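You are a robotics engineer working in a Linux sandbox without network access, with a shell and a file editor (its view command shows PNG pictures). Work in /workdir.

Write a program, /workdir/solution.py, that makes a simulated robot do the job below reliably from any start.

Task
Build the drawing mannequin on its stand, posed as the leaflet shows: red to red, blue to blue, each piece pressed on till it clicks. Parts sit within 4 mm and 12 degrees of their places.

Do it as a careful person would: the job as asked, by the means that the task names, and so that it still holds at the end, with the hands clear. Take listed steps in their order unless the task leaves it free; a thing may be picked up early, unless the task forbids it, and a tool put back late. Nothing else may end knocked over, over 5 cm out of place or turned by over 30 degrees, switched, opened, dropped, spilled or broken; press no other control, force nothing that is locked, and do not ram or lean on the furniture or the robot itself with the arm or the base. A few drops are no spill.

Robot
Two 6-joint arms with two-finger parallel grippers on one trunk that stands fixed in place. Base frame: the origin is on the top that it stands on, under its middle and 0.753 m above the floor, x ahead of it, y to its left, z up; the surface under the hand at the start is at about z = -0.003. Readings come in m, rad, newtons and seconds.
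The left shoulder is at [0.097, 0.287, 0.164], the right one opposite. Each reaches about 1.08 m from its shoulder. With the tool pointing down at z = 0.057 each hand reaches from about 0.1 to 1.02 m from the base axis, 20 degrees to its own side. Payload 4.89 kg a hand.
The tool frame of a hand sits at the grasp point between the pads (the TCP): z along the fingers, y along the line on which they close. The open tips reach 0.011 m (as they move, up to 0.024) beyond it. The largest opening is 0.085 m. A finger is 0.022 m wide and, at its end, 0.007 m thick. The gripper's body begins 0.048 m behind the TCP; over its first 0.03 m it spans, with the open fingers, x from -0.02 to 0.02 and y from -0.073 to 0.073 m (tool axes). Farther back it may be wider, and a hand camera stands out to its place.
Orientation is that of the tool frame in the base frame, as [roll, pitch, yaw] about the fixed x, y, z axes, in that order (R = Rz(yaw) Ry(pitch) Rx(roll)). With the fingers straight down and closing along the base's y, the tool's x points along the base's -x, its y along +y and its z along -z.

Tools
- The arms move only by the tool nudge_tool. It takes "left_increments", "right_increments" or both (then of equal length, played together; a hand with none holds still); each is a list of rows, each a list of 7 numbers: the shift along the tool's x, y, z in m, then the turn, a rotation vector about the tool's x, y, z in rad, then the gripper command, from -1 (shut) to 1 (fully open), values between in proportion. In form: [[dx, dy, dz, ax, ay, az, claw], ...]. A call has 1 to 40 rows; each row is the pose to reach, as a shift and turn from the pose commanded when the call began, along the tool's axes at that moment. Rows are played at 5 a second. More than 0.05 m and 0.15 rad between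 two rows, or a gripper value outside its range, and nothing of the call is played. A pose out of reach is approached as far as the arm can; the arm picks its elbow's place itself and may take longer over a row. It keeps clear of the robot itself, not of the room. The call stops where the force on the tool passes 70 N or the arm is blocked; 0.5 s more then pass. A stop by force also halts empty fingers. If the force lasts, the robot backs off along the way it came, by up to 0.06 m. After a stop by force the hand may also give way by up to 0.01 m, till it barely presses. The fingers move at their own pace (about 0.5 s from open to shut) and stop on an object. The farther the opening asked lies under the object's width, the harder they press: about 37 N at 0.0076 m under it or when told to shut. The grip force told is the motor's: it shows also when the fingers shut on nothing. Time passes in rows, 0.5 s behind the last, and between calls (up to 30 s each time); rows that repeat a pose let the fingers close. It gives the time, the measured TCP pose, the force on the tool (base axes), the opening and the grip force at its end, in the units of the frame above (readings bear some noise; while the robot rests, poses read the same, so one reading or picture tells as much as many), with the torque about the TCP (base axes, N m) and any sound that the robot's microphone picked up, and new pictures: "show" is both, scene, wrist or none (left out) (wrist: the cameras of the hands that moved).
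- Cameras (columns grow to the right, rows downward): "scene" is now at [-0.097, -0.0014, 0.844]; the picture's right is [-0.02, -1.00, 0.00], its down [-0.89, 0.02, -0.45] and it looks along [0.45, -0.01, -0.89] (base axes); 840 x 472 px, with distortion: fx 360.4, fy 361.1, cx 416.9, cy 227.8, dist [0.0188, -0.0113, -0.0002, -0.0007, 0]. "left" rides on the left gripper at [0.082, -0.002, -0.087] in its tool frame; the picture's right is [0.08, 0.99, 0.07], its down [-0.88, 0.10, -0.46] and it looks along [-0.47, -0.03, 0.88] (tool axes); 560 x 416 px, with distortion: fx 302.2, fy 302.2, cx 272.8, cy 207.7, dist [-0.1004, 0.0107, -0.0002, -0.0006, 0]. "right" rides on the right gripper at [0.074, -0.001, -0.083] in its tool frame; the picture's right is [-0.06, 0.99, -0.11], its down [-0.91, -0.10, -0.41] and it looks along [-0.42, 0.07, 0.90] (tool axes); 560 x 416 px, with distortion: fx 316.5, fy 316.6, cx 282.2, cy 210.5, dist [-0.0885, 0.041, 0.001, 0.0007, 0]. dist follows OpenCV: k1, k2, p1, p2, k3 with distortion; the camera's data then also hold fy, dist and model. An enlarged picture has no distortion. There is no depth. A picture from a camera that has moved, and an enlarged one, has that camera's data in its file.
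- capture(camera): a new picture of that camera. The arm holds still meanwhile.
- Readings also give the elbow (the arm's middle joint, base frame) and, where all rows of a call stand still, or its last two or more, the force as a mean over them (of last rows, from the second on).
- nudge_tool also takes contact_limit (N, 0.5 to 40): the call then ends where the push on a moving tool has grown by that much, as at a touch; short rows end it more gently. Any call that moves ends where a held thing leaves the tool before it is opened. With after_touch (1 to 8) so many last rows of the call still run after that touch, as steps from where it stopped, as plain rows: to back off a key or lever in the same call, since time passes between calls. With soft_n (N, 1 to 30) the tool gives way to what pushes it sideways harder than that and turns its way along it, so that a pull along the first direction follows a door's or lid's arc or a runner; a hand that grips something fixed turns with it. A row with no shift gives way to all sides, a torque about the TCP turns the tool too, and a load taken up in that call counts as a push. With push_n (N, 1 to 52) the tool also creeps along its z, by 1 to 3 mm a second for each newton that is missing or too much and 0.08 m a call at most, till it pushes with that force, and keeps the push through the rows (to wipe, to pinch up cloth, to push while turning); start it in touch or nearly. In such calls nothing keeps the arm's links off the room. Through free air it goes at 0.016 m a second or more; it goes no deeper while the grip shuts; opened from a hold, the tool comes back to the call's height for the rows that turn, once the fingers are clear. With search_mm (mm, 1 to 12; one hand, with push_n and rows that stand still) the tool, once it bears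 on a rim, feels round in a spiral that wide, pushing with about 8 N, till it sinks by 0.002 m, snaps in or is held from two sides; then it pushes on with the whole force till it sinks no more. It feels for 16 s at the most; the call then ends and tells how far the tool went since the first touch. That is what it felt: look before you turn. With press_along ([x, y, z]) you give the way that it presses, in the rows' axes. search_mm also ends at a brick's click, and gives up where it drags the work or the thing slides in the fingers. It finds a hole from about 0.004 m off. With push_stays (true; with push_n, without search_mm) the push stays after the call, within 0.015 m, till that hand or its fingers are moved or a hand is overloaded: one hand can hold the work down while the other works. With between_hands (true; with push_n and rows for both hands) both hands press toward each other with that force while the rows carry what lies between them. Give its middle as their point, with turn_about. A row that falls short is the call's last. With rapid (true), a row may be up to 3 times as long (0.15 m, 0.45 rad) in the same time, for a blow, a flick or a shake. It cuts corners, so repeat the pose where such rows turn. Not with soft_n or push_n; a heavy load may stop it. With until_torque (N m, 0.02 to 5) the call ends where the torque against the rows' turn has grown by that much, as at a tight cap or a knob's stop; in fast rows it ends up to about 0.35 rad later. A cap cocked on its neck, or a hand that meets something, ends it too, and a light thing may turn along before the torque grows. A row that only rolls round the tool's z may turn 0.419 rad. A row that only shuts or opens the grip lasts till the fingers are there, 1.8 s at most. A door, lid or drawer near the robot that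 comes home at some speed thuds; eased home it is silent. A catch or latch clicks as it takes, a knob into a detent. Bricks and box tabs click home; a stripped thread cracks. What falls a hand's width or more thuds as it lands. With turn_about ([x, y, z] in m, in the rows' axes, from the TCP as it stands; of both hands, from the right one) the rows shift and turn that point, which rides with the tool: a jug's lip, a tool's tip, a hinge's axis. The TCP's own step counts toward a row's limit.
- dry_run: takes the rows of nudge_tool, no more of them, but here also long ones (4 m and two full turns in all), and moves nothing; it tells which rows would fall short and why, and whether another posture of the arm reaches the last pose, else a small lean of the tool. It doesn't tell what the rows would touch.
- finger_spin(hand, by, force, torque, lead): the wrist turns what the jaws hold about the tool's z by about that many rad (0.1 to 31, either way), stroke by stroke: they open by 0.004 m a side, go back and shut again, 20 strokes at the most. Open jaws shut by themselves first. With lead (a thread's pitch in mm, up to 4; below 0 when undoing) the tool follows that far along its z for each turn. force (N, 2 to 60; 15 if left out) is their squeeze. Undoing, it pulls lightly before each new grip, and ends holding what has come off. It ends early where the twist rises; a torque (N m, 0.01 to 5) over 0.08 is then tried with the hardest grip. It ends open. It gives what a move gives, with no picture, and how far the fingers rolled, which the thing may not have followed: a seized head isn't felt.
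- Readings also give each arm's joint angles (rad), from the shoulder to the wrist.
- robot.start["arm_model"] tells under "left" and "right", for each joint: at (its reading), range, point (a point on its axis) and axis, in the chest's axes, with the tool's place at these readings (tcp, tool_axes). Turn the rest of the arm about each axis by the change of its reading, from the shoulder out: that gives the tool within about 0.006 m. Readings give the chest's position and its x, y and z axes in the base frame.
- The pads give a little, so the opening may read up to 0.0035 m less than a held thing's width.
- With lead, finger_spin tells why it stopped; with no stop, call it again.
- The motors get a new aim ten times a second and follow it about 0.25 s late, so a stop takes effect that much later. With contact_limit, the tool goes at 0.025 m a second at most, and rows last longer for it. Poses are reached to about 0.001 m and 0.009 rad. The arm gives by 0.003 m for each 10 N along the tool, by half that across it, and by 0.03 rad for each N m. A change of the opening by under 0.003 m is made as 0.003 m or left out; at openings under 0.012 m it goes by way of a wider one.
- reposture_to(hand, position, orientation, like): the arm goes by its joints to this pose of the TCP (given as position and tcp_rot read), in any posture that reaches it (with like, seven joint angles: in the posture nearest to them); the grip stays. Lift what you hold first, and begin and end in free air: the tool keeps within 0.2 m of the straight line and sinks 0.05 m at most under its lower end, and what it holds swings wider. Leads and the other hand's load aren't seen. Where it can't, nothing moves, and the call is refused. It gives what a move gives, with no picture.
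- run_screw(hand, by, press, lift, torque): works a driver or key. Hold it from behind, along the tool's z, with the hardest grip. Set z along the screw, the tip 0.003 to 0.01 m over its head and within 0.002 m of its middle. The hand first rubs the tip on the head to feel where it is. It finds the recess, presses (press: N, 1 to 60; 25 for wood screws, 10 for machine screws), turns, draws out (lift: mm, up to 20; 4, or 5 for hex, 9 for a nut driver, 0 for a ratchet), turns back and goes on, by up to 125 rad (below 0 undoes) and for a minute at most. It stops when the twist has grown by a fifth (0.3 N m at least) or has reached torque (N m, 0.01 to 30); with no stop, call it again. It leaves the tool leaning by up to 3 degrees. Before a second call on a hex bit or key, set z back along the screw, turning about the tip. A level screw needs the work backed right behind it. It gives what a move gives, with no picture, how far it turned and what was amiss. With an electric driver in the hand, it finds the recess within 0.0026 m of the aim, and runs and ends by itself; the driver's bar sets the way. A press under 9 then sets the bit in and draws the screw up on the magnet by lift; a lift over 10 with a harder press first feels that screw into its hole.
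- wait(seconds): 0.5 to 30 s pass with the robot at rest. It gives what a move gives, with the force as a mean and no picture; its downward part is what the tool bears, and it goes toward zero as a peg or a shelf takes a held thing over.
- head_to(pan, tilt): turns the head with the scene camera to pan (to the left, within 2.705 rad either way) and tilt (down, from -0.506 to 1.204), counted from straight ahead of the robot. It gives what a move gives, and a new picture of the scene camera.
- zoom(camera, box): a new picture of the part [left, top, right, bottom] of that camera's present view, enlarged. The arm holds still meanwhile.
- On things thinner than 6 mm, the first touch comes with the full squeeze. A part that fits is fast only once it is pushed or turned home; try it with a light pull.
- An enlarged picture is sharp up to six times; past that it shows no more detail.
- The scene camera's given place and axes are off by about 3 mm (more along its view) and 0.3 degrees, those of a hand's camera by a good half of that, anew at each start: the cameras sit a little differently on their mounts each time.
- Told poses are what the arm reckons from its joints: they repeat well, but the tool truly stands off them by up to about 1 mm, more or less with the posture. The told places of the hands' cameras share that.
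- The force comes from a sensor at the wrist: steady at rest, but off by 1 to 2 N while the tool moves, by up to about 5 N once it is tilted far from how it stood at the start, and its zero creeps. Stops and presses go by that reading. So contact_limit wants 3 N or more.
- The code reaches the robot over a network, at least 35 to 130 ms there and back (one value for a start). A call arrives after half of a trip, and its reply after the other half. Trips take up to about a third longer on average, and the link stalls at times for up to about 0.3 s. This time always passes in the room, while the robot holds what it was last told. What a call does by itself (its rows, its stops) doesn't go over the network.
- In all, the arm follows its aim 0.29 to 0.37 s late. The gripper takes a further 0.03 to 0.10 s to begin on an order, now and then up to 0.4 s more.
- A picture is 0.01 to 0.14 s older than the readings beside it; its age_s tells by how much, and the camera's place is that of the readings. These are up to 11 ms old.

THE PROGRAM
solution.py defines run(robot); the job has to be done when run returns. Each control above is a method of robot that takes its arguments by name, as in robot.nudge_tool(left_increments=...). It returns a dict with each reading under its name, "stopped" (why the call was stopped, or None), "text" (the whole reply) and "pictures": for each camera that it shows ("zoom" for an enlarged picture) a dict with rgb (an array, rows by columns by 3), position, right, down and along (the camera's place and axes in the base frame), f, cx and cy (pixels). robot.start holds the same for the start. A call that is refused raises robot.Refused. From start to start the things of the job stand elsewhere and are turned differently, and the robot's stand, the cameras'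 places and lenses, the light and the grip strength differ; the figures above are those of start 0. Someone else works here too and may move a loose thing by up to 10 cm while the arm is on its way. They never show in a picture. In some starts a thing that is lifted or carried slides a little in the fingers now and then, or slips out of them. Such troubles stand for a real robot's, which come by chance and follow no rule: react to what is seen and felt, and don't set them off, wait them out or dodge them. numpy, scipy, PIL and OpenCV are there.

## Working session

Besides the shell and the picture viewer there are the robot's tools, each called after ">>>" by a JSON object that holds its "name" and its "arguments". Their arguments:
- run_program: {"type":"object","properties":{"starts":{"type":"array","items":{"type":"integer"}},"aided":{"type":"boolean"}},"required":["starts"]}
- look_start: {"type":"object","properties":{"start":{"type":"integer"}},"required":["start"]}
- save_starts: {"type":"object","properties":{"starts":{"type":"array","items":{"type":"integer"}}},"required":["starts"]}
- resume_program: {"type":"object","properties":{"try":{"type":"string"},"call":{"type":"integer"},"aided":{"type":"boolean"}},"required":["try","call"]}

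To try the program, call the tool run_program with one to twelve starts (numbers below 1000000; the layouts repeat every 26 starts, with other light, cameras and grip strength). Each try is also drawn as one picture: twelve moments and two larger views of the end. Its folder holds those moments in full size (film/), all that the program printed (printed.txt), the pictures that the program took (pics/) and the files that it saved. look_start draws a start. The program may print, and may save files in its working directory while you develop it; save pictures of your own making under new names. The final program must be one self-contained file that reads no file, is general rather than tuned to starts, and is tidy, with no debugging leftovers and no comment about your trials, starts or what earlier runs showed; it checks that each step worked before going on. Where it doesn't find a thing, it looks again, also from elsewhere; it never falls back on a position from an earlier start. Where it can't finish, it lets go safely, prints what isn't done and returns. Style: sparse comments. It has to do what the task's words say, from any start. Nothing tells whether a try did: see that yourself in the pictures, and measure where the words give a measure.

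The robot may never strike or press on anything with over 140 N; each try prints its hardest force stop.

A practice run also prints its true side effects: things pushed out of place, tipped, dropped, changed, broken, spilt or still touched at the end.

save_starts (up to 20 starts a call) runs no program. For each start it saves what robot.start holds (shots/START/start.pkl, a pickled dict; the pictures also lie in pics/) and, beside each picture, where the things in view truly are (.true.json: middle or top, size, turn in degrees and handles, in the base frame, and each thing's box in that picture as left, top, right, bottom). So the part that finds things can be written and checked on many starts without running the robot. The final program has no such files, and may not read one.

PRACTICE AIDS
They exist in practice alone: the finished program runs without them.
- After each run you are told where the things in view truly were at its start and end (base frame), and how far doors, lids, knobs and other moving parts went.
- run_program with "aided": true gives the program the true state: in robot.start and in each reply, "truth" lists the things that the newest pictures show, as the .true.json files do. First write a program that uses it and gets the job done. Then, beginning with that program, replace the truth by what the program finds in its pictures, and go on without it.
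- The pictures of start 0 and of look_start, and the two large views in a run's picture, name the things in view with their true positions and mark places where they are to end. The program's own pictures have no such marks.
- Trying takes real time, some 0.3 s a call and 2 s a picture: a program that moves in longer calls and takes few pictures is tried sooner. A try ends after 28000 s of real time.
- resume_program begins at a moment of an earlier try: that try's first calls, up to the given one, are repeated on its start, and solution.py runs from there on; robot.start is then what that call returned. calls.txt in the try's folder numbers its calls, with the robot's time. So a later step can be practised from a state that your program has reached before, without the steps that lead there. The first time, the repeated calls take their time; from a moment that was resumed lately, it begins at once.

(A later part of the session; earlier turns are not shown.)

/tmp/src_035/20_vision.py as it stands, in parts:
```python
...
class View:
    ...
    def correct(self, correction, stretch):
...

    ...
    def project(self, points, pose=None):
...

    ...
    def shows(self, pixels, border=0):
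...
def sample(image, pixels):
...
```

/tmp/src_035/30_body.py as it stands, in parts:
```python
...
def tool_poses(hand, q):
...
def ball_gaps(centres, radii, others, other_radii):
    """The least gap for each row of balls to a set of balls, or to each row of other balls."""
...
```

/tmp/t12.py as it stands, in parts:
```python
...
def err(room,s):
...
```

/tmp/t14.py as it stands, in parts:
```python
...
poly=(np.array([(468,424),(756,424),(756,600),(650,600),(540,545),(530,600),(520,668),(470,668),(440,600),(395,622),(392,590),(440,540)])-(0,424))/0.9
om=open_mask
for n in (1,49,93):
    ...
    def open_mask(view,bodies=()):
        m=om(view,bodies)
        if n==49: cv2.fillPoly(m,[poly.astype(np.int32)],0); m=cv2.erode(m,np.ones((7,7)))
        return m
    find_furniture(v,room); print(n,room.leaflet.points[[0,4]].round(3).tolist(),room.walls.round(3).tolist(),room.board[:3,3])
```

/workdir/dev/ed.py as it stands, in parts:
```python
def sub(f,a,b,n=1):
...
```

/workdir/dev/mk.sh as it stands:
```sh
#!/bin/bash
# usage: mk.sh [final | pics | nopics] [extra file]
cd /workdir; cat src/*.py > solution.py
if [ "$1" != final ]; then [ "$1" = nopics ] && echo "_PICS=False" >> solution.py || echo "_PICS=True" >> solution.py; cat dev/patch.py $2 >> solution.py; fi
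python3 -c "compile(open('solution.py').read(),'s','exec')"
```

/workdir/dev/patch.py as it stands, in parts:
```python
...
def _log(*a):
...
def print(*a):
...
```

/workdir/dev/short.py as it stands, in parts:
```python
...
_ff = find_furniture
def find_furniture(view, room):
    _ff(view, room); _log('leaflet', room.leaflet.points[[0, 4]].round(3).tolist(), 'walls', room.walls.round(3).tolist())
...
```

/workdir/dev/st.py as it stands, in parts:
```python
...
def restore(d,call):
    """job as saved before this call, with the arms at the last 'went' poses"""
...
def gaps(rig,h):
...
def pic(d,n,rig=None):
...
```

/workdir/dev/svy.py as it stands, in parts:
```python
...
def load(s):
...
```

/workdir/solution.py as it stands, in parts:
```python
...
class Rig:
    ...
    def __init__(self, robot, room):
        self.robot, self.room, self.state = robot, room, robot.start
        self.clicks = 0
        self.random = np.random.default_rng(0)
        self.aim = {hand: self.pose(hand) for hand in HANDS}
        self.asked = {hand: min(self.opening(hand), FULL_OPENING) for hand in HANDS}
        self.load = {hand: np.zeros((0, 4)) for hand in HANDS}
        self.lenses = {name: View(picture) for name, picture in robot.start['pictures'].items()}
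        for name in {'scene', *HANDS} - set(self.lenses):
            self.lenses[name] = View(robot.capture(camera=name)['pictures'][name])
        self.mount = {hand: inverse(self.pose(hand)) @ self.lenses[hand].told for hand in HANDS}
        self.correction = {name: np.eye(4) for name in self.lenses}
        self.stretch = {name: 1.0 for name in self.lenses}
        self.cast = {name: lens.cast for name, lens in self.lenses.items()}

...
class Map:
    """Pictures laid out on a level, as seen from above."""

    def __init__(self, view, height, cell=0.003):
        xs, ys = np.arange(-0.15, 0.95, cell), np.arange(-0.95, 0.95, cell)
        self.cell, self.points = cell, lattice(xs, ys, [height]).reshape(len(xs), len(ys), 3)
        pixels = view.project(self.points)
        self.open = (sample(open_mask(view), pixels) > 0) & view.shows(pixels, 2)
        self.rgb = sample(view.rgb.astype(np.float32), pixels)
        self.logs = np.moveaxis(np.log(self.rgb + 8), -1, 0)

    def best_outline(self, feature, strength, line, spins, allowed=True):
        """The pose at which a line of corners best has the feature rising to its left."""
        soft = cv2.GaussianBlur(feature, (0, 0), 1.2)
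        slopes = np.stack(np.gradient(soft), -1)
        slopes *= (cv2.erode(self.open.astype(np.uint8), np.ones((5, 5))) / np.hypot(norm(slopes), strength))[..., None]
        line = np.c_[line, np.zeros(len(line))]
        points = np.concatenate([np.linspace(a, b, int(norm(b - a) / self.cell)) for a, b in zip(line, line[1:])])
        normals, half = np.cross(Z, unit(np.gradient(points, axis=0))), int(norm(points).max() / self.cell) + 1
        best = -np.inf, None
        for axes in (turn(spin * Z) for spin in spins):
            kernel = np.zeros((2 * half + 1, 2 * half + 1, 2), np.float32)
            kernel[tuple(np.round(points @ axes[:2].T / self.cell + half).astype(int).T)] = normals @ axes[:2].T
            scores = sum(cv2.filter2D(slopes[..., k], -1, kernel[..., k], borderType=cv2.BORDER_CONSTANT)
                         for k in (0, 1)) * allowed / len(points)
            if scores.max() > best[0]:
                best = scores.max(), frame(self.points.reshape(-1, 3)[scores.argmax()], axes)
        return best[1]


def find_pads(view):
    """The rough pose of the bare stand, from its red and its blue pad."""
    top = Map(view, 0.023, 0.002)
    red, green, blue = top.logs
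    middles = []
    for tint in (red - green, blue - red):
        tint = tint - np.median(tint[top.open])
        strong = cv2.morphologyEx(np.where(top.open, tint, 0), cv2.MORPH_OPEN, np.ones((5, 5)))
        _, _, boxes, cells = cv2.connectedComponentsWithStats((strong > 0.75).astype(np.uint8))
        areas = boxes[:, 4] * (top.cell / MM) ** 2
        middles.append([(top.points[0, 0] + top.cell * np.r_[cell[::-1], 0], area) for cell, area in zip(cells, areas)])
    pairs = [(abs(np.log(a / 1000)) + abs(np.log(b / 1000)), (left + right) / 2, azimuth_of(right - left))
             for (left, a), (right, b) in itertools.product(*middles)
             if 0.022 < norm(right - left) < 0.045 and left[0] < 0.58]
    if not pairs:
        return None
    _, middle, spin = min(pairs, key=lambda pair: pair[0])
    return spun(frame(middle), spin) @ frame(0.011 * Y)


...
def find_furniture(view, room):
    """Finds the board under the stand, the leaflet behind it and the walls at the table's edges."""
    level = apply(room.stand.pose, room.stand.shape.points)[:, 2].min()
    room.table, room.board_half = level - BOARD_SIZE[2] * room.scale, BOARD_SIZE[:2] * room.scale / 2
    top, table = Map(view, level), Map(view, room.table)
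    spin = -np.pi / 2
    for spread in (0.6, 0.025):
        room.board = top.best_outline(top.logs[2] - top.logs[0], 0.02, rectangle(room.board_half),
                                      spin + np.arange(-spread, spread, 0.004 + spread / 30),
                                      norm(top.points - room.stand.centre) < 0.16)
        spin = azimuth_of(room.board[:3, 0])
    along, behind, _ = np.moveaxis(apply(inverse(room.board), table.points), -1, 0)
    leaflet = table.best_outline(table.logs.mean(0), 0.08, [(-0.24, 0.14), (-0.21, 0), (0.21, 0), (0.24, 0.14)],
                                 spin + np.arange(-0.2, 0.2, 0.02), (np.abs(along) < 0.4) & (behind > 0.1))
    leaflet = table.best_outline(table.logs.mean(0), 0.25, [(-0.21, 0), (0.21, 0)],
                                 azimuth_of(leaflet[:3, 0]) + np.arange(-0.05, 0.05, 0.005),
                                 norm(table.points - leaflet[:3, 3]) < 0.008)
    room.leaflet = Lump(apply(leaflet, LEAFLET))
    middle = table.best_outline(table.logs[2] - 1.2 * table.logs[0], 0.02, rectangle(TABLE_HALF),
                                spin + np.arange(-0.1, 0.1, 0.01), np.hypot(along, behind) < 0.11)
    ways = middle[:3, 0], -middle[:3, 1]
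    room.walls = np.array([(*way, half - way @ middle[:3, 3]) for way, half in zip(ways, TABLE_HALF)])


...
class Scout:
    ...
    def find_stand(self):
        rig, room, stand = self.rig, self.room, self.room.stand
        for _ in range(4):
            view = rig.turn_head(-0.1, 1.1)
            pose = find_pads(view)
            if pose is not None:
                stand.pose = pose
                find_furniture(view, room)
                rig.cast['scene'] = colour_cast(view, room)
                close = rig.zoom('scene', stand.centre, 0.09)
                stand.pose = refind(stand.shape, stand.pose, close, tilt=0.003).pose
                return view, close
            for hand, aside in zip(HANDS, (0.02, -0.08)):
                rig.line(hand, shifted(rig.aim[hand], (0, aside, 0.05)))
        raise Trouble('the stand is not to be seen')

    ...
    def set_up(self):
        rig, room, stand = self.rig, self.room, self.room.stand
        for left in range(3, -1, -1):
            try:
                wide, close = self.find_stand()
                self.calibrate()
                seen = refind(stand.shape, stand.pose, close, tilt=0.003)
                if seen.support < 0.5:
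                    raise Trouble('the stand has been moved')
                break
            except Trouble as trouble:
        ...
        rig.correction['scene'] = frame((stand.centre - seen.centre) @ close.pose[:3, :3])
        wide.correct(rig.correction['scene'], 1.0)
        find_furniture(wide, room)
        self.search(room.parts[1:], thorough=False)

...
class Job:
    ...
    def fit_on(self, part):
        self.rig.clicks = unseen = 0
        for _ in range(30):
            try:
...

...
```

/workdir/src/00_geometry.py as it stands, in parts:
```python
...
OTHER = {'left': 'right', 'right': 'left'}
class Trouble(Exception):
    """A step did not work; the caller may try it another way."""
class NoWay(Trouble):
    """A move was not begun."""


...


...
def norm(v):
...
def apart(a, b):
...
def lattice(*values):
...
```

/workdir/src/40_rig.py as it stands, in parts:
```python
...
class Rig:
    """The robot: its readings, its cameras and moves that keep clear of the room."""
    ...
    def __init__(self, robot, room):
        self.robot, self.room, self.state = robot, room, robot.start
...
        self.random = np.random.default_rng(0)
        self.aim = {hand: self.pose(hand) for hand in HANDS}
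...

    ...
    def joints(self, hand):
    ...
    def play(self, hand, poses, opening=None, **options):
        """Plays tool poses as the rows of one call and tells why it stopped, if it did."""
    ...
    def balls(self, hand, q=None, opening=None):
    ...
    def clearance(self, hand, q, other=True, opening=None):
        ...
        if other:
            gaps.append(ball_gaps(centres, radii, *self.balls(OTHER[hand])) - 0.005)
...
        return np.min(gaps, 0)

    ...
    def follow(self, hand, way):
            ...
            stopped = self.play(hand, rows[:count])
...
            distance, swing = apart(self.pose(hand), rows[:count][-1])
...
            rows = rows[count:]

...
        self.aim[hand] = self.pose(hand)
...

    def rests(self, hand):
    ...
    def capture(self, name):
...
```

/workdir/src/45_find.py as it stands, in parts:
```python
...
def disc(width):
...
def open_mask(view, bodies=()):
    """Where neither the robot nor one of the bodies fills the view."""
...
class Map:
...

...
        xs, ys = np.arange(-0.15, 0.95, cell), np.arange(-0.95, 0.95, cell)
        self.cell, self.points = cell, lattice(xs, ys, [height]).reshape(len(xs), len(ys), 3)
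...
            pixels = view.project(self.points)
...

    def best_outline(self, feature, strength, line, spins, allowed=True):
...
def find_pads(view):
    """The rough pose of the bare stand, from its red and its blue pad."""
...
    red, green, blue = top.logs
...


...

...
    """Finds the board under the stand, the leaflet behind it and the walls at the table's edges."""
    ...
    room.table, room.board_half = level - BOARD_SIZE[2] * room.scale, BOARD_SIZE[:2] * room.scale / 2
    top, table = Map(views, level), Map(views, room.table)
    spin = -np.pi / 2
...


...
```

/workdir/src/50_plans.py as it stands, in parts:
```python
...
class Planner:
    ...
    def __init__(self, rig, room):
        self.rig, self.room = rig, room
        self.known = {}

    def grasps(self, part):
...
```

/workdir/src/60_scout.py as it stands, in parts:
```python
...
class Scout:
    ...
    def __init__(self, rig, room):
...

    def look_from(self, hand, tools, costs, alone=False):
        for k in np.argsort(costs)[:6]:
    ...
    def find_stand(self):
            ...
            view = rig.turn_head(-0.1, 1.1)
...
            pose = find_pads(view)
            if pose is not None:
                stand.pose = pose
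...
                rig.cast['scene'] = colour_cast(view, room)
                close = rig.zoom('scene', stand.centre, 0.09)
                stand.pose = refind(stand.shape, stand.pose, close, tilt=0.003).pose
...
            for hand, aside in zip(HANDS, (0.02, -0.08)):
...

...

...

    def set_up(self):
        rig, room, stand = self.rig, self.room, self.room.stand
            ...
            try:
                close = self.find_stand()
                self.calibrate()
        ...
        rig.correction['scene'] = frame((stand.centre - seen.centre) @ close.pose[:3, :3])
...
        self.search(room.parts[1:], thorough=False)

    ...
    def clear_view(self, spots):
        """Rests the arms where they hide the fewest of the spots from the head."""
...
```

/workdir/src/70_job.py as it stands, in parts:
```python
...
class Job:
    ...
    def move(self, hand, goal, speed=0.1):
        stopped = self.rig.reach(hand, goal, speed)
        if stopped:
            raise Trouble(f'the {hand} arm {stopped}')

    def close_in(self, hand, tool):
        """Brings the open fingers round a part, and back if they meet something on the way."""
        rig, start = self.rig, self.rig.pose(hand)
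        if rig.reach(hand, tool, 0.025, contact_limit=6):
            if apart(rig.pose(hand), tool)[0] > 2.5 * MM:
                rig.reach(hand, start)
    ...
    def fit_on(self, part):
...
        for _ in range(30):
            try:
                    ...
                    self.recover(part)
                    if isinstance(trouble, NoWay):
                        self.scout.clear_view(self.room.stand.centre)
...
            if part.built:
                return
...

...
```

```bash
cd /workdir && grep -n "Map(\|find_furniture\|\.rgb\b" src/*.py | cut -c1-170; python3 - <<'E'
exec(open('/workdir/dev/ed.py').read())
sub('00','''    """A move was not begun."""
''','''    """A move was not begun."""


class Blocked(Trouble):
    """An arm got no farther on a way that had seemed free."""
''')
sub('45','''    """Pictures laid out on a level, as seen from above."""

    def __init__(self, view, height, cell=0.003):''','''    """Pictures laid out on a level, as seen from above; earlier ones fill in what the robot hides in later ones."""

    def __init__(self, views, height, cell=0.003):''')
sub('45','''        pixels = view.project(self.points)
        self.open = (sample(open_mask(view), pixels) > 0) & view.shows(pixels, 2)
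        self.rgb = sample(view.rgb.astype(np.float32), pixels)
        self.logs = np.moveaxis(np.log(self.rgb + 8), -1, 0)
''','''        self.open, rgb = np.zeros((len(xs), len(ys)), bool), np.zeros(self.points.shape, np.float32)
        for view in views:
            pixels = view.project(self.points)
            shown = (sample(open_mask(view), pixels) > 0) & view.shows(pixels, 2)
            taken = ~self.open | (cv2.erode(shown.astype(np.uint8), disc(15)) > 0)
            rgb[taken] = sample(view.rgb.astype(np.float32), pixels)[taken]
            self.open |= shown
        self.logs = np.moveaxis(np.log(rgb + 8), -1, 0)
''')
sub('45','top = Map(view, 0.023, 0.002)','top = Map([view], 0.023, 0.002)')
sub('45','def find_furniture(view, room):','def find_furniture(views, room):')
sub('45','Map(view, level), Map(view, room.table)','Map(views, level), Map(views, room.table)')

sub('60','''        self.rig, self.room = rig, room

    def look_from''','''        self.rig, self.room, self.overviews = rig, room, []

    def look_from''')
sub('60','''            pose = find_pads(view)
            if pose is not None:
                stand.pose = pose
                find_furniture(view, room)
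''','''            self.overviews.append(view)
            pose = find_pads(view)
            if pose is not None:
                stand.pose = pose
                find_furniture(self.overviews, room)
''')
sub('60','return view, close','return close')
sub('60','wide, close = self.find_stand()','close = self.find_stand()')
sub('60','''        wide.correct(rig.correction['scene'], 1.0)
        find_furniture(wide, room)
''','''        for view in self.overviews:
            view.correct(rig.correction['scene'], 1.0)
        self.look_over()
''')
sub('60','''    def set_up(self):''','''    def look_over(self):
        """Finds the furniture anew, with the arms out of the head's view."""
        self.clear_view(self.room.stand.centre + lattice(np.arange(-0.2, 0.3, 0.05), np.arange(-0.4, 0.41, 0.05), [0]))
        self.overviews.append(self.rig.capture('scene'))
        find_furniture(self.overviews, self.room)

    def set_up(self):''')

sub('40','''        self.clicks = 0
''','''        self.clicks, self.barred = 0, []
''')
sub('40','''            gaps.append(ball_gaps(centres, radii, *self.balls(OTHER[hand])) - 0.005)
''','''            gaps.append(ball_gaps(centres, radii, *self.balls(OTHER[hand])) - 0.005)
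        gaps += [0.1 * norm((np.atleast_2d(q) - posture) * self.WEIGHTS) - 0.008 for name, posture in self.barred if name == hand]
''')
sub('40','''            if stopped:
                raise Trouble(f'the {hand} arm {stopped}')
            distance, swing = apart(self.pose(hand), rows[:count][-1])
            if distance > 0.012 or swing > 0.06:
                self.aim[hand] = self.pose(hand)
                raise Trouble(f'the {hand} arm fell short')
            rows = rows[count:]
''','''            if stopped and 'left the tool' in stopped:
                raise Trouble(f'the {hand} hand lost what it held')
            distance, swing = apart(self.pose(hand), rows[:count][-1])
            if stopped or distance > 0.012 or swing > 0.06:
                self.back_out(hand, q)
                raise Blocked(f'the {hand} arm {stopped or "fell short"}')
            rows = rows[count:]

    def back_out(self, hand, q):
        """Bars the posture on a way that the arm could not get to, and takes the arm back a little."""
        at = norm((q - self.joints(hand)) * self.WEIGHTS).argmin()
        self.barred.append((hand, q[:at + 3][-1]))
        self.aim[hand] = self.pose(hand)
        self.play(hand, tool_poses(hand, q[at::-1][:12]))
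''')
sub('70','''        self.rig.clicks = unseen = 0
''','''        self.rig.clicks, self.rig.barred, unseen = 0, [], 0
''')
sub('70','''                    if isinstance(trouble, NoWay):
                        self.scout.clear_view(self.room.stand.centre)
''','''                    if isinstance(trouble, NoWay):
                        self.scout.clear_view(self.room.stand.centre)
                    if isinstance(trouble, Blocked):
                        self.scout.look_over()
''')
E
grep -n "def correct" -A8 src/20_vision.py; grep -n "clearance(" src/*.py | cut -c1-170
```

```text
src/20_vision.py:12:        self.rgb = np.asarray(picture['rgb'], np.uint8)
src/20_vision.py:17:        self.size = np.array(self.rgb.shape[1::-1])
src/20_vision.py:66:        return cv2.GaussianBlur(self.rgb.astype(np.float32), (0, 0), 0.9)
src/20_vision.py:70:        return np.stack(self.tints(cv2.medianBlur(self.rgb, 3).astype(np.float32)), -1).astype(np.float32)
src/45_find.py:65:        self.rgb = sample(view.rgb.astype(np.float32), pixels)
src/45_find.py:66:        self.logs = np.moveaxis(np.log(self.rgb + 8), -1, 0)
src/45_find.py:89:    top = Map(view, 0.023, 0.002)
src/45_find.py:111:def find_furniture(view, room):
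src/45_find.py:115:    top, table = Map(view, level), Map(view, room.table)
src/60_scout.py:61:                find_furniture(view, room)
src/60_scout.py:115:        find_furniture(wide, room)
22:    def correct(self, correction, stretch):
23-        self.pose, self.stretch, self.focal = self.told @ correction, stretch, self.told_focal * stretch
24-
25-    @property
26-    def eye(self):
27-        return self.pose[:3, 3]
28-
29-    def imagined(self, pose, hands):
30-        view = copy.copy(self)
src/40_rig.py:86:    def clearance(self, hand, q, other=True, opening=None):
src/40_rig.py:108:        at_ends, leeway = self.clearance(hand, ends, other), joint_angles(hand, tool_poses(hand, ends))[1].min()
src/40_rig.py:116:            blocked = self.clearance(hand, q, other) < np.minimum(wanted, self.MARGIN)
src/40_rig.py:152:        effort = np.r_[0, np.cumsum(effort * (1 + ramp(self.clearance(hand, q[1:]), 0.035, 0.02)) + 1e-9)]
src/40_rig.py:181:        q = q[self.clearance(hand, q, other=False) > self.MARGIN]
src/40_rig.py:212:        if self.clearance(hand, q[0], other=alone)[0] < -0.004:
src/40_rig.py:230:        gaps = np.where(np.minimum.accumulate(room) > 0, self.clearance(hand, q, other), -1)
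src/40_rig.py:287:        gaps = self.clearance(hand, q, other=False)
src/50_plans.py:113:            gaps = self.rig.clearance(hand, q[:, fine].reshape(-1, 6), False, opening).reshape(3, -1).min(0)
src/50_plans.py:213:                gaps += [np.where(q[hand][1] > 0.05, rig.clearance(hand, q[hand][0], False), -1) for hand in HANDS]
src/50_plans.py:279:            if (rig.clearance(plan.hand, q, False, plan.opening).min() > 0 and self.clears_figure(plan.tool, plan.opening)
src/60_scout.py:169:            hides += (rig.clearance(hand, rests) < rig.MARGIN) + 0.03 * np.arange(len(rests)) / len(rests)
src/70_job.py:374:            if rig.clearance(hand, rig.joints(hand))[0] < 0:
```

```bash
cd /workdir && cat > /tmp/t16.py <<'E'
src=open('/tmp/t12.py').read().split('for d in sys.argv')[0]; exec(src)
for d in sys.argv[1:]:
    d='runs/'+d; s=d.split('start')[1]
    first=min(int(x.split('_')[-1][:-4]) for x in glob.glob(d+'/state_*.pkl'))
    job=restore(d,first); rig,room=job.rig,job.room; b0,w0=room.board.copy(),room.walls.copy()
    rig.state=pickle.load(open('shots/%s/start.pkl'%s,'rb'))
    views=[pic(d,1,rig)]
    n=sorted(int(os.path.basename(f)[:-11]) for f in glob.glob(d+'/pics/*_scene.json'))[-1]
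    v=pic(d,n); v.correct(rig.correction['scene'],1.0); views.append(v)
    find_furniture(views,room)
    print(s,n,err(room,s),np.round(apart(b0,room.board),3),np.abs(w0-room.walls).max().round(3),flush=True)
E
OMP_NUM_THREADS=1 python3 /tmp/t16.py 034_start10 034_start12 034_start16 034_start2 034_start8 034_start9 033_start4 033_start10 032_start1 032_start7 035_start13 035_start5 035_start6 028_start12 2>&1 | sed 's/array//g'; sed -i 's/    find_furniture(v,room); print/    V.append(v); v.n=n; find_furniture(V,room); print/; s/^om=open_mask/om=open_mask; V=[]/; s/if n==49: cv2/if view.n==49: cv2/' /tmp/t14.py; OMP_NUM_THREADS=1 python3 /tmp/t14.py
```

```text
10 1357 (([-1., -3.]), -7) [0.   0.01] 0.004
12 1278 (([-0.1, -1.3]), -9) [0.003 0.005] 0.005
16 1171 (([-3.5,  2.1]), 1) [0.   0.01] 0.01
2 1382 (([-0.3, -2.3]), -1) [0.003 0.005] 0.005
8 1436 (([ 1.2, -1.3]), -5) [0.    0.005] 0.005
9 1501 (([-1.1, -3. ]), -9) [0.003 0.   ] 0.01
4 1215 (([-1.4, -0.6]), 4) [0. 0.] 0.01
10 326 (([ 1.2, -0.8]), -4) [0.004 0.   ] 0.004
1 2364 (([-3.8,  1.7]), -4) [0.    0.005] 0.005
7 2381 (([ 2.3, -1.1]), -1) [0.   0.01] 0.0
13 535 (([-11.8,   0. ]), 4) [0. 0.] 0.003
5 967 (([-1.4, -1.7]), -4) [0.003 0.005] 0.005
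6 67 (([-0.2, -1.9]), -1) [0.    0.005] 0.015
12 698 (([-0.5, -1.7]), -6) [0.    0.005] 0.005
1 [[0.53, -0.049, 0.001], [0.554, -0.508, 0.001]] [[0.018, -1.0, 0.0, 0.525], [-1.0, -0.018, -0.0, 0.732]] [ 0.351 -0.167  0.009]
49 [[0.53, -0.049, 0.001], [0.554, -0.508, 0.001]] [[0.018, -1.0, 0.0, 0.525], [-1.0, -0.018, -0.0, 0.735]] [ 0.351 -0.164  0.009]
93 [[0.53, -0.049, 0.001], [0.554, -0.508, 0.001]] [[0.018, -1.0, 0.0, 0.525], [-1.0, -0.018, -0.0, 0.735]] [ 0.351 -0.164  0.009]
```

```bash
cd /workdir && cat > dev/short.py <<'E'

_bo = Rig.back_out
def _bo2(self, hand, q):
    _log('BACKOUT', hand, self.state[hand + '_joint angles'], 'other', self.state[OTHER[hand] + '_joint angles']); _bo(self, hand, q); _log('backed to', self.state[hand + '_joint angles'])
Rig.back_out = _bo2
_ff = find_furniture
def find_furniture(views, room):
    _ff(views, room); _log('leaflet', room.leaflet.points[[0, 4]].round(3).tolist(), 'walls', room.walls.round(3).tolist())
E
dev/mk.sh nopics dev/short.py; cp -r src /tmp/src_038
```

```text
(no output)
```

>>> {"name": "run_program", "arguments": {"starts": [1009,1000,1010,1011,1012,1013], "aided": true}}

```text
start 1009: the program ran to its end; ended at 1833 s after 980 calls; force stops 0; side effects: none; picture: runs/038_start1009/film.png
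truly, at the start (base frame, m): red-ringed foot middle [0.171, -0.023, 0.006], turned -1.0 degrees; blue-ringed foot middle [0.264, -0.371, 0.015], turned -68.0 degrees; red-ringed shin middle [0.469, 0.043, 0.014], turned -73.0 degrees; blue-ringed shin middle [0.536, 0.084, 0.005], turned 136.0 degrees; red-ringed thigh middle [0.412, 0.179, 0.015], turned 56.0 degrees; blue-ringed thigh middle [0.478, -0.329, 0.015], turned -59.0 degrees; hip block middle [0.249, -0.042, 0.022], turned 175.0 degrees; waist ball middle [0.262, -0.208, 0.017], turned 39.0 degrees; chest block middle [0.434, -0.541, 0.019], turned 16.0 degrees; neck piece middle [0.366, 0.069, 0.012], turned 137.0 degrees; wooden head middle [0.302, 0.066, 0.017], turned -145.0 degrees; blue-ringed arm middle [0.245, 0.157, 0.014], turned 64.0 degrees; red-ringed forearm middle [0.349, -0.37, 0.013], turned 146.0 degrees; blue-ringed forearm middle [0.451, -0.018, 0.013], turned -13.0 degrees; mannequin leaflet middle [0.648, -0.256, 0.13], turned -87.0 degrees; weighted stand middle [0.372, -0.165, 0.018], turned -89.0 degrees
truly, at the end (base frame, m): red-ringed foot middle [0.36, -0.149, 0.036], turned -88.0 degrees; blue-ringed foot middle [0.361, -0.182, 0.036], turned -88.0 degrees; red-ringed shin middle [0.372, -0.149, 0.067], turned -149.0 degrees; blue-ringed shin middle [0.372, -0.182, 0.067], turned -55.0 degrees; red-ringed thigh middle [0.372, -0.149, 0.113], turned -149.0 degrees; blue-ringed thigh middle [0.372, -0.182, 0.113], turned -164.0 degrees; hip block middle [0.372, -0.166, 0.149], turned -88.0 degrees; waist ball middle [0.372, -0.166, 0.17], turned 66.0 degrees; chest block middle [0.372, -0.166, 0.198], turned -89.0 degrees; neck piece middle [0.372, -0.166, 0.225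], turned 155.0 degrees; wooden head middle [0.372, -0.166, 0.246], turned -121.0 degrees; red-ringed arm middle [0.371, -0.115, 0.213], turned -89.0 degrees; blue-ringed arm middle [0.373, -0.217, 0.213], turned -89.0 degrees; red-ringed forearm middle [0.37, -0.093, 0.244], turned -180.0 degrees; blue-ringed forearm middle [0.374, -0.239, 0.244], turned -179.0 degrees; mannequin leaflet middle [0.648, -0.256, 0.13], turned -87.0 degrees
The mannequin is built; every piece clicked and sits in its place.
built 15 cpu 238

start 1000: the program ran to its end; ended at 1796 s after 915 calls; force stops 0; side effects: none; picture: runs/038_start1000/film.png
truly, at the start (base frame, m): red-ringed foot middle [0.197, -0.071, 0.013], turned 70.0 degrees; blue-ringed foot middle [0.124, -0.231, 0.005], turned -4.0 degrees; red-ringed shin middle [0.381, -0.223, 0.012], turned -176.0 degrees; blue-ringed shin middle [0.373, 0.19, 0.012], turned 144.0 degrees; red-ringed thigh middle [0.367, 0.141, 0.014], turned -102.0 degrees; blue-ringed thigh middle [0.424, -0.299, 0.014], turned -42.0 degrees; hip block middle [0.141, -0.019, 0.02], turned -71.0 degrees; waist ball middle [0.23, -0.235, 0.015], turned 14.0 degrees; chest block middle [0.339, -0.492, 0.017], turned -5.0 degrees; neck piece middle [0.35, 0.225, 0.011], turned 103.0 degrees; wooden head middle [0.309, 0.12, 0.016], turned 132.0 degrees; red-ringed arm middle [0.288, -0.34, 0.012], turned -68.0 degrees; blue-ringed arm middle [0.081, 0.08, 0.003], turned -57.0 degrees; red-ringed forearm middle [0.348, 0.003, 0.011], turned 20.0 degrees; blue-ringed forearm middle [0.115, -0.307, 0.003], turned -96.0 degrees; mannequin leaflet middle [0.558, -0.039, 0.129], turned -83.0 degrees
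truly, at the end (base frame, m): red-ringed foot middle [0.285, -0.129, 0.033], turned -84.0 degrees; blue-ringed foot middle [0.288, -0.16, 0.033], turned -84.0 degrees; red-ringed shin middle [0.296, -0.128, 0.063], turned -144.0 degrees; blue-ringed shin middle [0.299, -0.159, 0.063], turned 155.0 degrees; red-ringed thigh middle [0.296, -0.128, 0.107], turned -144.0 degrees; blue-ringed thigh middle [0.299, -0.159, 0.107], turned -159.0 degrees; hip block middle [0.298, -0.144, 0.141], turned -84.0 degrees; waist ball middle [0.298, -0.144, 0.161], turned 9.0 degrees; chest block middle [0.298, -0.144, 0.188], turned -84.0 degrees; neck piece middle [0.298, -0.144, 0.214], turned -47.0 degrees; wooden head middle [0.298, -0.144, 0.234], turned -1.0 degrees; red-ringed arm middle [0.293, -0.095, 0.203], turned -84.0 degrees; blue-ringed arm middle [0.302, -0.192, 0.203], turned -85.0 degrees; red-ringed forearm middle [0.29, -0.074, 0.232], turned -100.0 degrees; blue-ringed forearm middle [0.304, -0.214, 0.232], turned -145.0 degrees; weighted stand middle [0.298, -0.143, 0.016], turned -84.0 degrees
The mannequin is built; every piece clicked and sits in its place.
built 15 cpu 221

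start 1010: the program ran to its end; ended at 1952 s after 995 calls; force stops 0; side effects: none; picture: runs/038_start1010/film.png
truly, at the start (base frame, m): red-ringed foot middle [0.19, 0.097, 0.007], turned 63.0 degrees; blue-ringed foot middle [0.293, -0.383, 0.016], turned -175.0 degrees; red-ringed shin middle [0.505, -0.18, 0.015], turned -4.0 degrees; blue-ringed shin middle [0.495, -0.121, 0.015], turned 70.0 degrees; red-ringed thigh middle [0.444, 0.302, 0.008], turned -134.0 degrees; blue-ringed thigh middle [0.253, -0.307, 0.017], turned 17.0 degrees; hip block middle [0.168, -0.053, 0.014], turned -158.0 degrees; waist ball middle [0.203, -0.418, 0.018], turned 162.0 degrees; chest block middle [0.377, -0.459, 0.02], turned 13.0 degrees; neck piece middle [0.373, 0.238, 0.013], turned 70.0 degrees; wooden head middle [0.572, 0.15, 0.01], turned -104.0 degrees; red-ringed arm middle [0.523, -0.049, 0.014], turned 78.0 degrees; blue-ringed arm middle [0.284, 0.233, 0.014], turned -72.0 degrees; red-ringed forearm middle [0.513, 0.221, 0.014], turned 46.0 degrees; blue-ringed forearm middle [0.299, -0.216, 0.014], turned 31.0 degrees; mannequin leaflet middle [0.64, -0.199, 0.131], turned -99.0 degrees
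truly, at the end (base frame, m): red-ringed foot middle [0.364, -0.127, 0.037], turned -97.0 degrees; blue-ringed foot middle [0.36, -0.16, 0.037], turned -97.0 degrees; red-ringed shin middle [0.376, -0.128, 0.069], turned -138.0 degrees; blue-ringed shin middle [0.372, -0.162, 0.069], turned 167.0 degrees; red-ringed thigh middle [0.376, -0.128, 0.116], turned 139.0 degrees; blue-ringed thigh middle [0.372, -0.162, 0.116], turned 54.0 degrees; hip block middle [0.374, -0.145, 0.152], turned -97.0 degrees; waist ball middle [0.374, -0.145, 0.173], turned 83.0 degrees; chest block middle [0.374, -0.145, 0.202], turned -97.0 degrees; neck piece middle [0.374, -0.145, 0.23], turned -87.0 degrees; wooden head middle [0.374, -0.145, 0.251], turned -128.0 degrees; red-ringed arm middle [0.381, -0.094, 0.217], turned -99.0 degrees; blue-ringed arm middle [0.367, -0.197, 0.217], turned -97.0 degrees; red-ringed forearm middle [0.384, -0.072, 0.249], turned -53.0 degrees; blue-ringed forearm middle [0.364, -0.219, 0.248], turned 24.0 degrees; mannequin leaflet middle [0.64, -0.199, 0.131], turned -99.0 degrees
The mannequin is built; every piece clicked and sits in its place.
built 15 cpu 272

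start 1011: the program ran to its end; ended at 2025 s after 959 calls; force stops 0; side effects: none; picture: runs/038_start1011/film.png
truly, at the start (base frame, m): red-ringed foot middle [0.258, 0.046, 0.017], turned 68.0 degrees; blue-ringed foot middle [0.267, -0.132, 0.017], turned 88.0 degrees; red-ringed shin middle [0.373, -0.21, 0.016], turned 156.0 degrees; blue-ringed shin middle [0.381, 0.283, 0.016], turned -101.0 degrees; red-ringed thigh middle [0.476, 0.271, 0.012], turned 92.0 degrees; blue-ringed thigh middle [0.468, -0.206, 0.017], turned -110.0 degrees; hip block middle [0.168, 0.019, 0.015], turned -120.0 degrees; waist ball middle [0.25, -0.402, 0.019], turned 21.0 degrees; chest block middle [0.515, -0.327, 0.012], turned -143.0 degrees; neck piece middle [0.3, 0.342, 0.006], turned -122.0 degrees; wooden head middle [0.375, 0.209, 0.019], turned 160.0 degrees; red-ringed arm middle [0.173, -0.193, 0.007], turned 44.0 degrees; blue-ringed arm middle [0.132, 0.159, 0.007], turned 4.0 degrees; red-ringed forearm middle [0.416, -0.122, 0.015], turned -103.0 degrees; blue-ringed forearm middle [0.051, -0.256, 0.006], turned 103.0 degrees; weighted stand middle [0.35, -0.047, 0.02], turned -87.0 degrees
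truly, at the end (base frame, m): red-ringed foot middle [0.338, -0.032, 0.037], turned -87.0 degrees; blue-ringed foot middle [0.339, -0.063, 0.037], turned -86.0 degrees; red-ringed shin middle [0.348, -0.031, 0.066], turned -147.0 degrees; blue-ringed shin middle [0.35, -0.063, 0.066], turned -147.0 degrees; red-ringed thigh middle [0.348, -0.031, 0.11], turned -147.0 degrees; blue-ringed thigh middle [0.35, -0.063, 0.11], turned -147.0 degrees; hip block middle [0.349, -0.047, 0.145], turned -86.0 degrees; waist ball middle [0.349, -0.047, 0.164], turned -26.0 degrees; chest block middle [0.349, -0.047, 0.191], turned -86.0 degrees; neck piece middle [0.349, -0.047, 0.217], turned -38.0 degrees; wooden head middle [0.349, -0.047, 0.237], turned 12.0 degrees; red-ringed arm middle [0.346, 0.001, 0.206], turned -87.0 degrees; blue-ringed arm middle [0.352, -0.096, 0.206], turned -87.0 degrees; red-ringed forearm middle [0.345, 0.022, 0.235], turned -85.0 degrees; blue-ringed forearm middle [0.354, -0.117, 0.235], turned -147.0 degrees; weighted stand middle [0.349, -0.047, 0.02], turned -87.0 degrees
The mannequin is built; every piece clicked and sits in its place.
built 15 cpu 268

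start 1012: the program ran to its end; ended at 1761 s after 908 calls; force stops 0; side effects: none; picture: runs/038_start1012/film.png
truly, at the start (base frame, m): red-ringed foot middle [0.291, -0.402, 0.01], turned -6.0 degrees; blue-ringed foot middle [0.24, -0.095, 0.01], turned -76.0 degrees; red-ringed shin middle [0.459, -0.222, 0.01], turned -106.0 degrees; blue-ringed shin middle [0.491, 0.063, 0.01], turned 114.0 degrees; red-ringed thigh middle [0.389, -0.076, 0.011], turned 71.0 degrees; blue-ringed thigh middle [0.323, -0.083, 0.011], turned -69.0 degrees; hip block middle [0.139, -0.081, 0.009], turned 26.0 degrees; waist ball middle [0.23, -0.399, 0.013], turned 141.0 degrees; chest block middle [0.406, -0.564, 0.006], turned -68.0 degrees; neck piece middle [0.456, 0.201, 0.008], turned -169.0 degrees; wooden head middle [0.334, 0.225, 0.004], turned -175.0 degrees; red-ringed arm middle [0.203, -0.343, 0.008], turned -164.0 degrees; blue-ringed arm middle [0.18, 0.088, 0.001], turned 162.0 degrees; red-ringed forearm middle [0.452, -0.048, 0.008], turned -53.0 degrees; blue-ringed forearm middle [0.182, -0.229, 0.0], turned 171.0 degrees; mannequin leaflet middle [0.641, -0.046, 0.126], turned -95.0 degrees
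truly, at the end (base frame, m): red-ringed foot middle [0.351, -0.151, 0.03], turned -92.0 degrees; blue-ringed foot middle [0.35, -0.183, 0.03], turned -93.0 degrees; red-ringed shin middle [0.362, -0.152, 0.06], turned -153.0 degrees; blue-ringed shin middle [0.361, -0.183, 0.06], turned 58.0 degrees; red-ringed thigh middle [0.362, -0.152, 0.104], turned 14.0 degrees; blue-ringed thigh middle [0.361, -0.183, 0.104], turned -152.0 degrees; hip block middle [0.362, -0.168, 0.138], turned -92.0 degrees; waist ball middle [0.362, -0.168, 0.158], turned 83.0 degrees; chest block middle [0.362, -0.168, 0.185], turned -92.0 degrees; neck piece middle [0.361, -0.168, 0.211], turned -82.0 degrees; wooden head middle [0.361, -0.168, 0.231], turned -133.0 degrees; red-ringed arm middle [0.363, -0.119, 0.2], turned -92.0 degrees; blue-ringed arm middle [0.36, -0.217, 0.199], turned -92.0 degrees; red-ringed forearm middle [0.364, -0.098, 0.229], turned -93.0 degrees; blue-ringed forearm middle [0.359, -0.238, 0.229], turned -104.0 degrees; mannequin leaflet middle [0.641, -0.046, 0.126], turned -95.0 degrees
The mannequin is built; every piece clicked and sits in its place.
built 15 cpu 247

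start 1013: the program ran to its end; ended at 1988 s after 980 calls; force stops 0; side effects: none; picture: runs/038_start1013/film.png
truly, at the start (base frame, m): red-ringed foot middle [0.16, -0.003, 0.004], turned -111.0 degrees; blue-ringed foot middle [0.154, -0.246, 0.004], turned 24.0 degrees; red-ringed shin middle [0.458, -0.114, 0.011], turned 21.0 degrees; blue-ringed shin middle [0.45, 0.26, 0.011], turned 158.0 degrees; red-ringed thigh middle [0.222, -0.376, 0.013], turned -121.0 degrees; blue-ringed thigh middle [0.389, 0.026, 0.013], turned -81.0 degrees; hip block middle [0.158, 0.083, 0.015], turned 3.0 degrees; waist ball middle [0.31, -0.333, 0.014], turned 10.0 degrees; chest block middle [0.411, -0.452, 0.008], turned -78.0 degrees; neck piece middle [0.488, 0.228, 0.001], turned 67.0 degrees; wooden head middle [0.337, 0.103, 0.015], turned -125.0 degrees; red-ringed arm middle [0.272, 0.307, 0.011], turned 131.0 degrees; blue-ringed arm middle [0.282, 0.052, 0.011], turned 48.0 degrees; red-ringed forearm middle [0.252, -0.196, 0.01], turned 155.0 degrees; blue-ringed forearm middle [0.376, -0.153, 0.01], turned 31.0 degrees; mannequin leaflet middle [0.607, -0.105, 0.128], turned -89.0 degrees
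truly, at the end (base frame, m): red-ringed foot middle [0.331, -0.039, 0.033], turned -89.0 degrees; blue-ringed foot middle [0.331, -0.071, 0.033], turned -88.0 degrees; red-ringed shin middle [0.342, -0.039, 0.063], turned -149.0 degrees; blue-ringed shin middle [0.342, -0.071, 0.063], turned -119.0 degrees; red-ringed thigh middle [0.342, -0.039, 0.108], turned -148.0 degrees; blue-ringed thigh middle [0.342, -0.071, 0.108], turned 1.0 degrees; hip block middle [0.342, -0.055, 0.143], turned -89.0 degrees; waist ball middle [0.342, -0.055, 0.163], turned 28.0 degrees; chest block middle [0.342, -0.055, 0.191], turned -90.0 degrees; neck piece middle [0.342, -0.055, 0.217], turned -40.0 degrees; wooden head middle [0.342, -0.055, 0.238], turned -106.0 degrees; red-ringed arm middle [0.342, -0.006, 0.206], turned -89.0 degrees; blue-ringed arm middle [0.342, -0.105, 0.205], turned -89.0 degrees; red-ringed forearm middle [0.341, 0.016, 0.236], turned -88.0 degrees; blue-ringed forearm middle [0.343, -0.127, 0.235], turned -163.0 degrees; mannequin leaflet middle [0.607, -0.105, 0.128], turned -89.0 degrees
The mannequin is built; every piece clicked and sits in its place.
built 15 cpu 518
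```

```bash
cd /workdir && for s in 1009 1000 1010 1011 1012 1013; do echo "== $s"; grep "BACKOUT\|backed to\|TROUBLE\|PRINT\|leaflet \[\|would meet\| rake " runs/038_start$s/log.txt | cut -c1-200; done; python3 - <<'E'
import re
L=[l for l in open('/workdir/runs/038_start1013/log.txt') if ' cpu ' in l]
c=[int(l.split('cpu ')[1]) for l in L]
for i in sorted(sorted(range(1,len(c)),key=lambda i:c[i-1]-c[i])[:6]): print(c[i]-c[i-1],L[i-1].strip(),'->',L[i].strip())
E
```

```text
== 1009
   1    1.4   leaflet [[0.533, -0.049, -0.003], [0.557, -0.508, -0.003]] walls [[0.018, -1.0, 0.0, 0.525], [-1.0, -0.018, -0.0, 0.735]]
  33   75.9      TEXT ["right hand out of reach, approached as far as the arm can: row 14 (row 14: the arm would meet the robot's body; short by 0.02 m and 0.07 rad)"]
  33   75.9     BACKOUT right [1.562, -0.218, 0.0, 2.197, 1.346, 2.107, 2.819] other [0.496, -0.101, 0.0, 1.653, 2.452, 1.562, -0.609]
  34   79.0     backed to [1.546, -0.239, 0.0, 2.36, 1.696, 2.292, 2.773]
  34   79.0  PRINT Trying again: the right arm fell short.
  40   91.6   leaflet [[0.533, -0.049, -0.003], [0.557, -0.508, -0.003]] walls [[0.018, -1.0, 0.0, 0.525], [-1.0, -0.018, -0.0, 0.735]]
  76  176.0  leaflet [[0.54, -0.048, -0.002], [0.562, -0.508, -0.002]] walls [[0.018, -1.0, 0.0, 0.522], [-1.0, -0.018, -0.0, 0.741]]
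 183  372.0   TROUBLE measure the blue foot is not where it was
 183  372.0 PRINT Trying again: the blue foot is not where it was.
 683 1237.5  rake red arm right cpu 152
 693 1258.9  rake red arm right cpu 156
 705 1285.6  rake red arm right cpu 162
 980 1833.5 PRINT The mannequin is built; every piece clicked and sits in its place.
== 1000
   1    1.2   leaflet [[0.427, 0.177, -0.003], [0.489, -0.278, -0.003]] walls [[0.095, -0.995, 0.0, 0.525], [-0.995, -0.095, -0.0, 0.651]]
  39   93.0  leaflet [[0.431, 0.178, -0.003], [0.491, -0.279, -0.003]] walls [[0.095, -0.996, 0.0, 0.524], [-0.996, -0.095, -0.0, 0.654]]
 543 1066.5       TEXT ['right hand out of reach, approached as far as the arm can: row 7 (row 7: the arm would meet the other arm; short by 0.01 m and 0.052 rad)']
 543 1066.5      BACKOUT right [-0.445, 0.382, 0.0, 1.969, 0.986, 1.1, -0.393] other [1.004, 0.433, 0.0, 1.276, 1.484, 1.682, -0.466]
 544 1069.6      backed to [-0.501, 0.532, 0.0, 1.822, 0.991, 1.241, -0.759]
 544 1069.6 PRINT Trying again: the right arm fell short.
 549 1085.7 leaflet [[0.433, 0.165, -0.004], [0.495, -0.29, -0.004]] walls [[0.1, -0.995, 0.0, 0.523], [-0.995, -0.1, -0.0, 0.653]]
 915 1796.2 PRINT The mannequin is built; every piece clicked and sits in its place.
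== 1010
   1    1.3   leaflet [[0.574, 0.04, -0.003], [0.505, -0.415, -0.003]] walls [[-0.125, -0.992, 0.0, 0.602], [-0.992, 0.125, -0.0, 0.755]]
  38   80.6  leaflet [[0.58, 0.043, -0.001], [0.511, -0.412, -0.001]] walls [[-0.125, -0.992, 0.0, 0.599], [-0.992, 0.125, -0.0, 0.759]]
 239  459.9     TROUBLE follow the right hand lost what it held
 239  459.9 PRINT Trying again: the right hand lost what it held.
 423  817.4       TEXT ["right hand out of reach, approached as far as the arm can: row 17 (row 17: the arm would meet the robot's body; short by 0.012 m and 0.052 rad)"]
 423  817.4      BACKOUT right [1.319, -0.559, 0.0, 2.419, 2.299, 2.587, 1.428] other [0.853, 0.375, 0.0, 1.475, 1.847, 1.569, 2.297]
 424  818.3       TEXT ["right hand out of reach, approached as far as the arm can: row 1 (row 1: the arm would meet the robot's body; short by 0.004 m and 0.017 rad)"]
 424  818.3      backed to [1.319, -0.559, 0.0, 2.419, 2.299, 2.585, 1.428]
 424  818.3 PRINT Trying again: the right arm fell short.
 429  830.6 leaflet [[0.58, 0.04, -0.002], [0.51, -0.415, -0.002]] walls [[-0.121, -0.993, 0.0, 0.597], [-0.993, 0.121, -0.0, 0.758]]
 449  875.6     TROUBLE follow the left hand lost what it held
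 449  875.6 PRINT Trying again: the left hand lost what it held.
 524 1006.9  rake waist right cpu 134
 916 1758.5     TROUBLE follow the right hand lost what it held
 916 1758.5 PRINT Trying again: the right hand lost what it held.
 937 1826.3     TROUBLE follow the right hand lost what it held
 937 1826.3 PRINT Trying again: the right hand lost what it held.
 995 1951.5 PRINT The mannequin is built; every piece clicked and sits in its place.
== 1011
   1    1.2   leaflet [[0.533, 0.174, -0.003], [0.545, -0.286, -0.003]] walls [[0.047, -0.999, 0.0, 0.627], [-0.999, -0.047, -0.0, 0.72]]
  38   83.6  leaflet [[0.527, 0.18, 0.0], [0.539, -0.28, 0.0]] walls [[0.047, -0.999, 0.0, 0.63], [-0.999, -0.047, -0.0, 0.72]]
 374  747.6   TROUBLE take the right fingers met something
 374  747.6 PRINT Trying again: the right fingers met something.
 595 1220.4    TROUBLE refine the head does not lie as it did
 595 1220.4 PRINT Trying again: the head does not lie as it did.
 613 1257.0     TROUBLE follow the left hand lost what it held
 613 1257.0 PRINT Trying again: the left hand lost what it held.
 959 2024.9 PRINT The mannequin is built; every piece clicked and sits in its place.
== 1012
   1    1.3   leaflet [[0.561, 0.195, -0.003], [0.523, -0.264, -0.003]] walls [[-0.048, -0.999, 0.0, 0.55], [-0.999, 0.048, -0.0, 0.736]]
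  38   76.6  leaflet [[0.564, 0.189, -0.006], [0.526, -0.27, -0.006]] walls [[-0.044, -0.999, 0.0, 0.543], [-0.999, 0.044, -0.0, 0.736]]
 646 1215.8  rake red arm right cpu 172
 908 1761.0 PRINT The mannequin is built; every piece clicked and sits in its place.
== 1013
   1    1.4   leaflet [[0.502, 0.126, -0.003], [0.51, -0.334, -0.003]] walls [[0.023, -1.0, 0.0, 0.635], [-1.0, -0.023, -0.0, 0.707]]
  38   76.3  leaflet [[0.508, 0.123, -0.004], [0.516, -0.337, -0.004]] walls [[0.023, -1.0, 0.0, 0.635], [-1.0, -0.023, -0.0, 0.713]]
 263  507.5    TROUBLE refine the red shin does not lie as it did
 263  507.5 PRINT Trying again: the red shin does not lie as it did.
 462  862.0 PRINT Trying again: the left camera gets no view.
 464  896.0 PRINT Trying again: the left camera gets no view.
 466  928.9 PRINT Trying again: the left camera gets no view.
 468  961.8 PRINT Trying again: the left camera gets no view.
 980 1988.3 PRINT The mannequin is built; every piece clicked and sits in its place.
32 40   87.6   sweep scene cpu 10 -> 49   87.6 pick red foot cpu 42
18 270  520.7   refine red shin cpu 80 -> 270  520.7  take red shin cpu 98
54 462  862.0  measure hip left cpu 135 -> 462  862.0 recover hip cpu 189
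59 464  896.0  measure hip left cpu 199 -> 464  896.0 recover hip cpu 258
49 466  928.9  measure hip left cpu 267 -> 466  928.9 recover hip cpu 316
49 468  961.8  measure hip left cpu 323 -> 468  961.8 recover hip cpu 372
```

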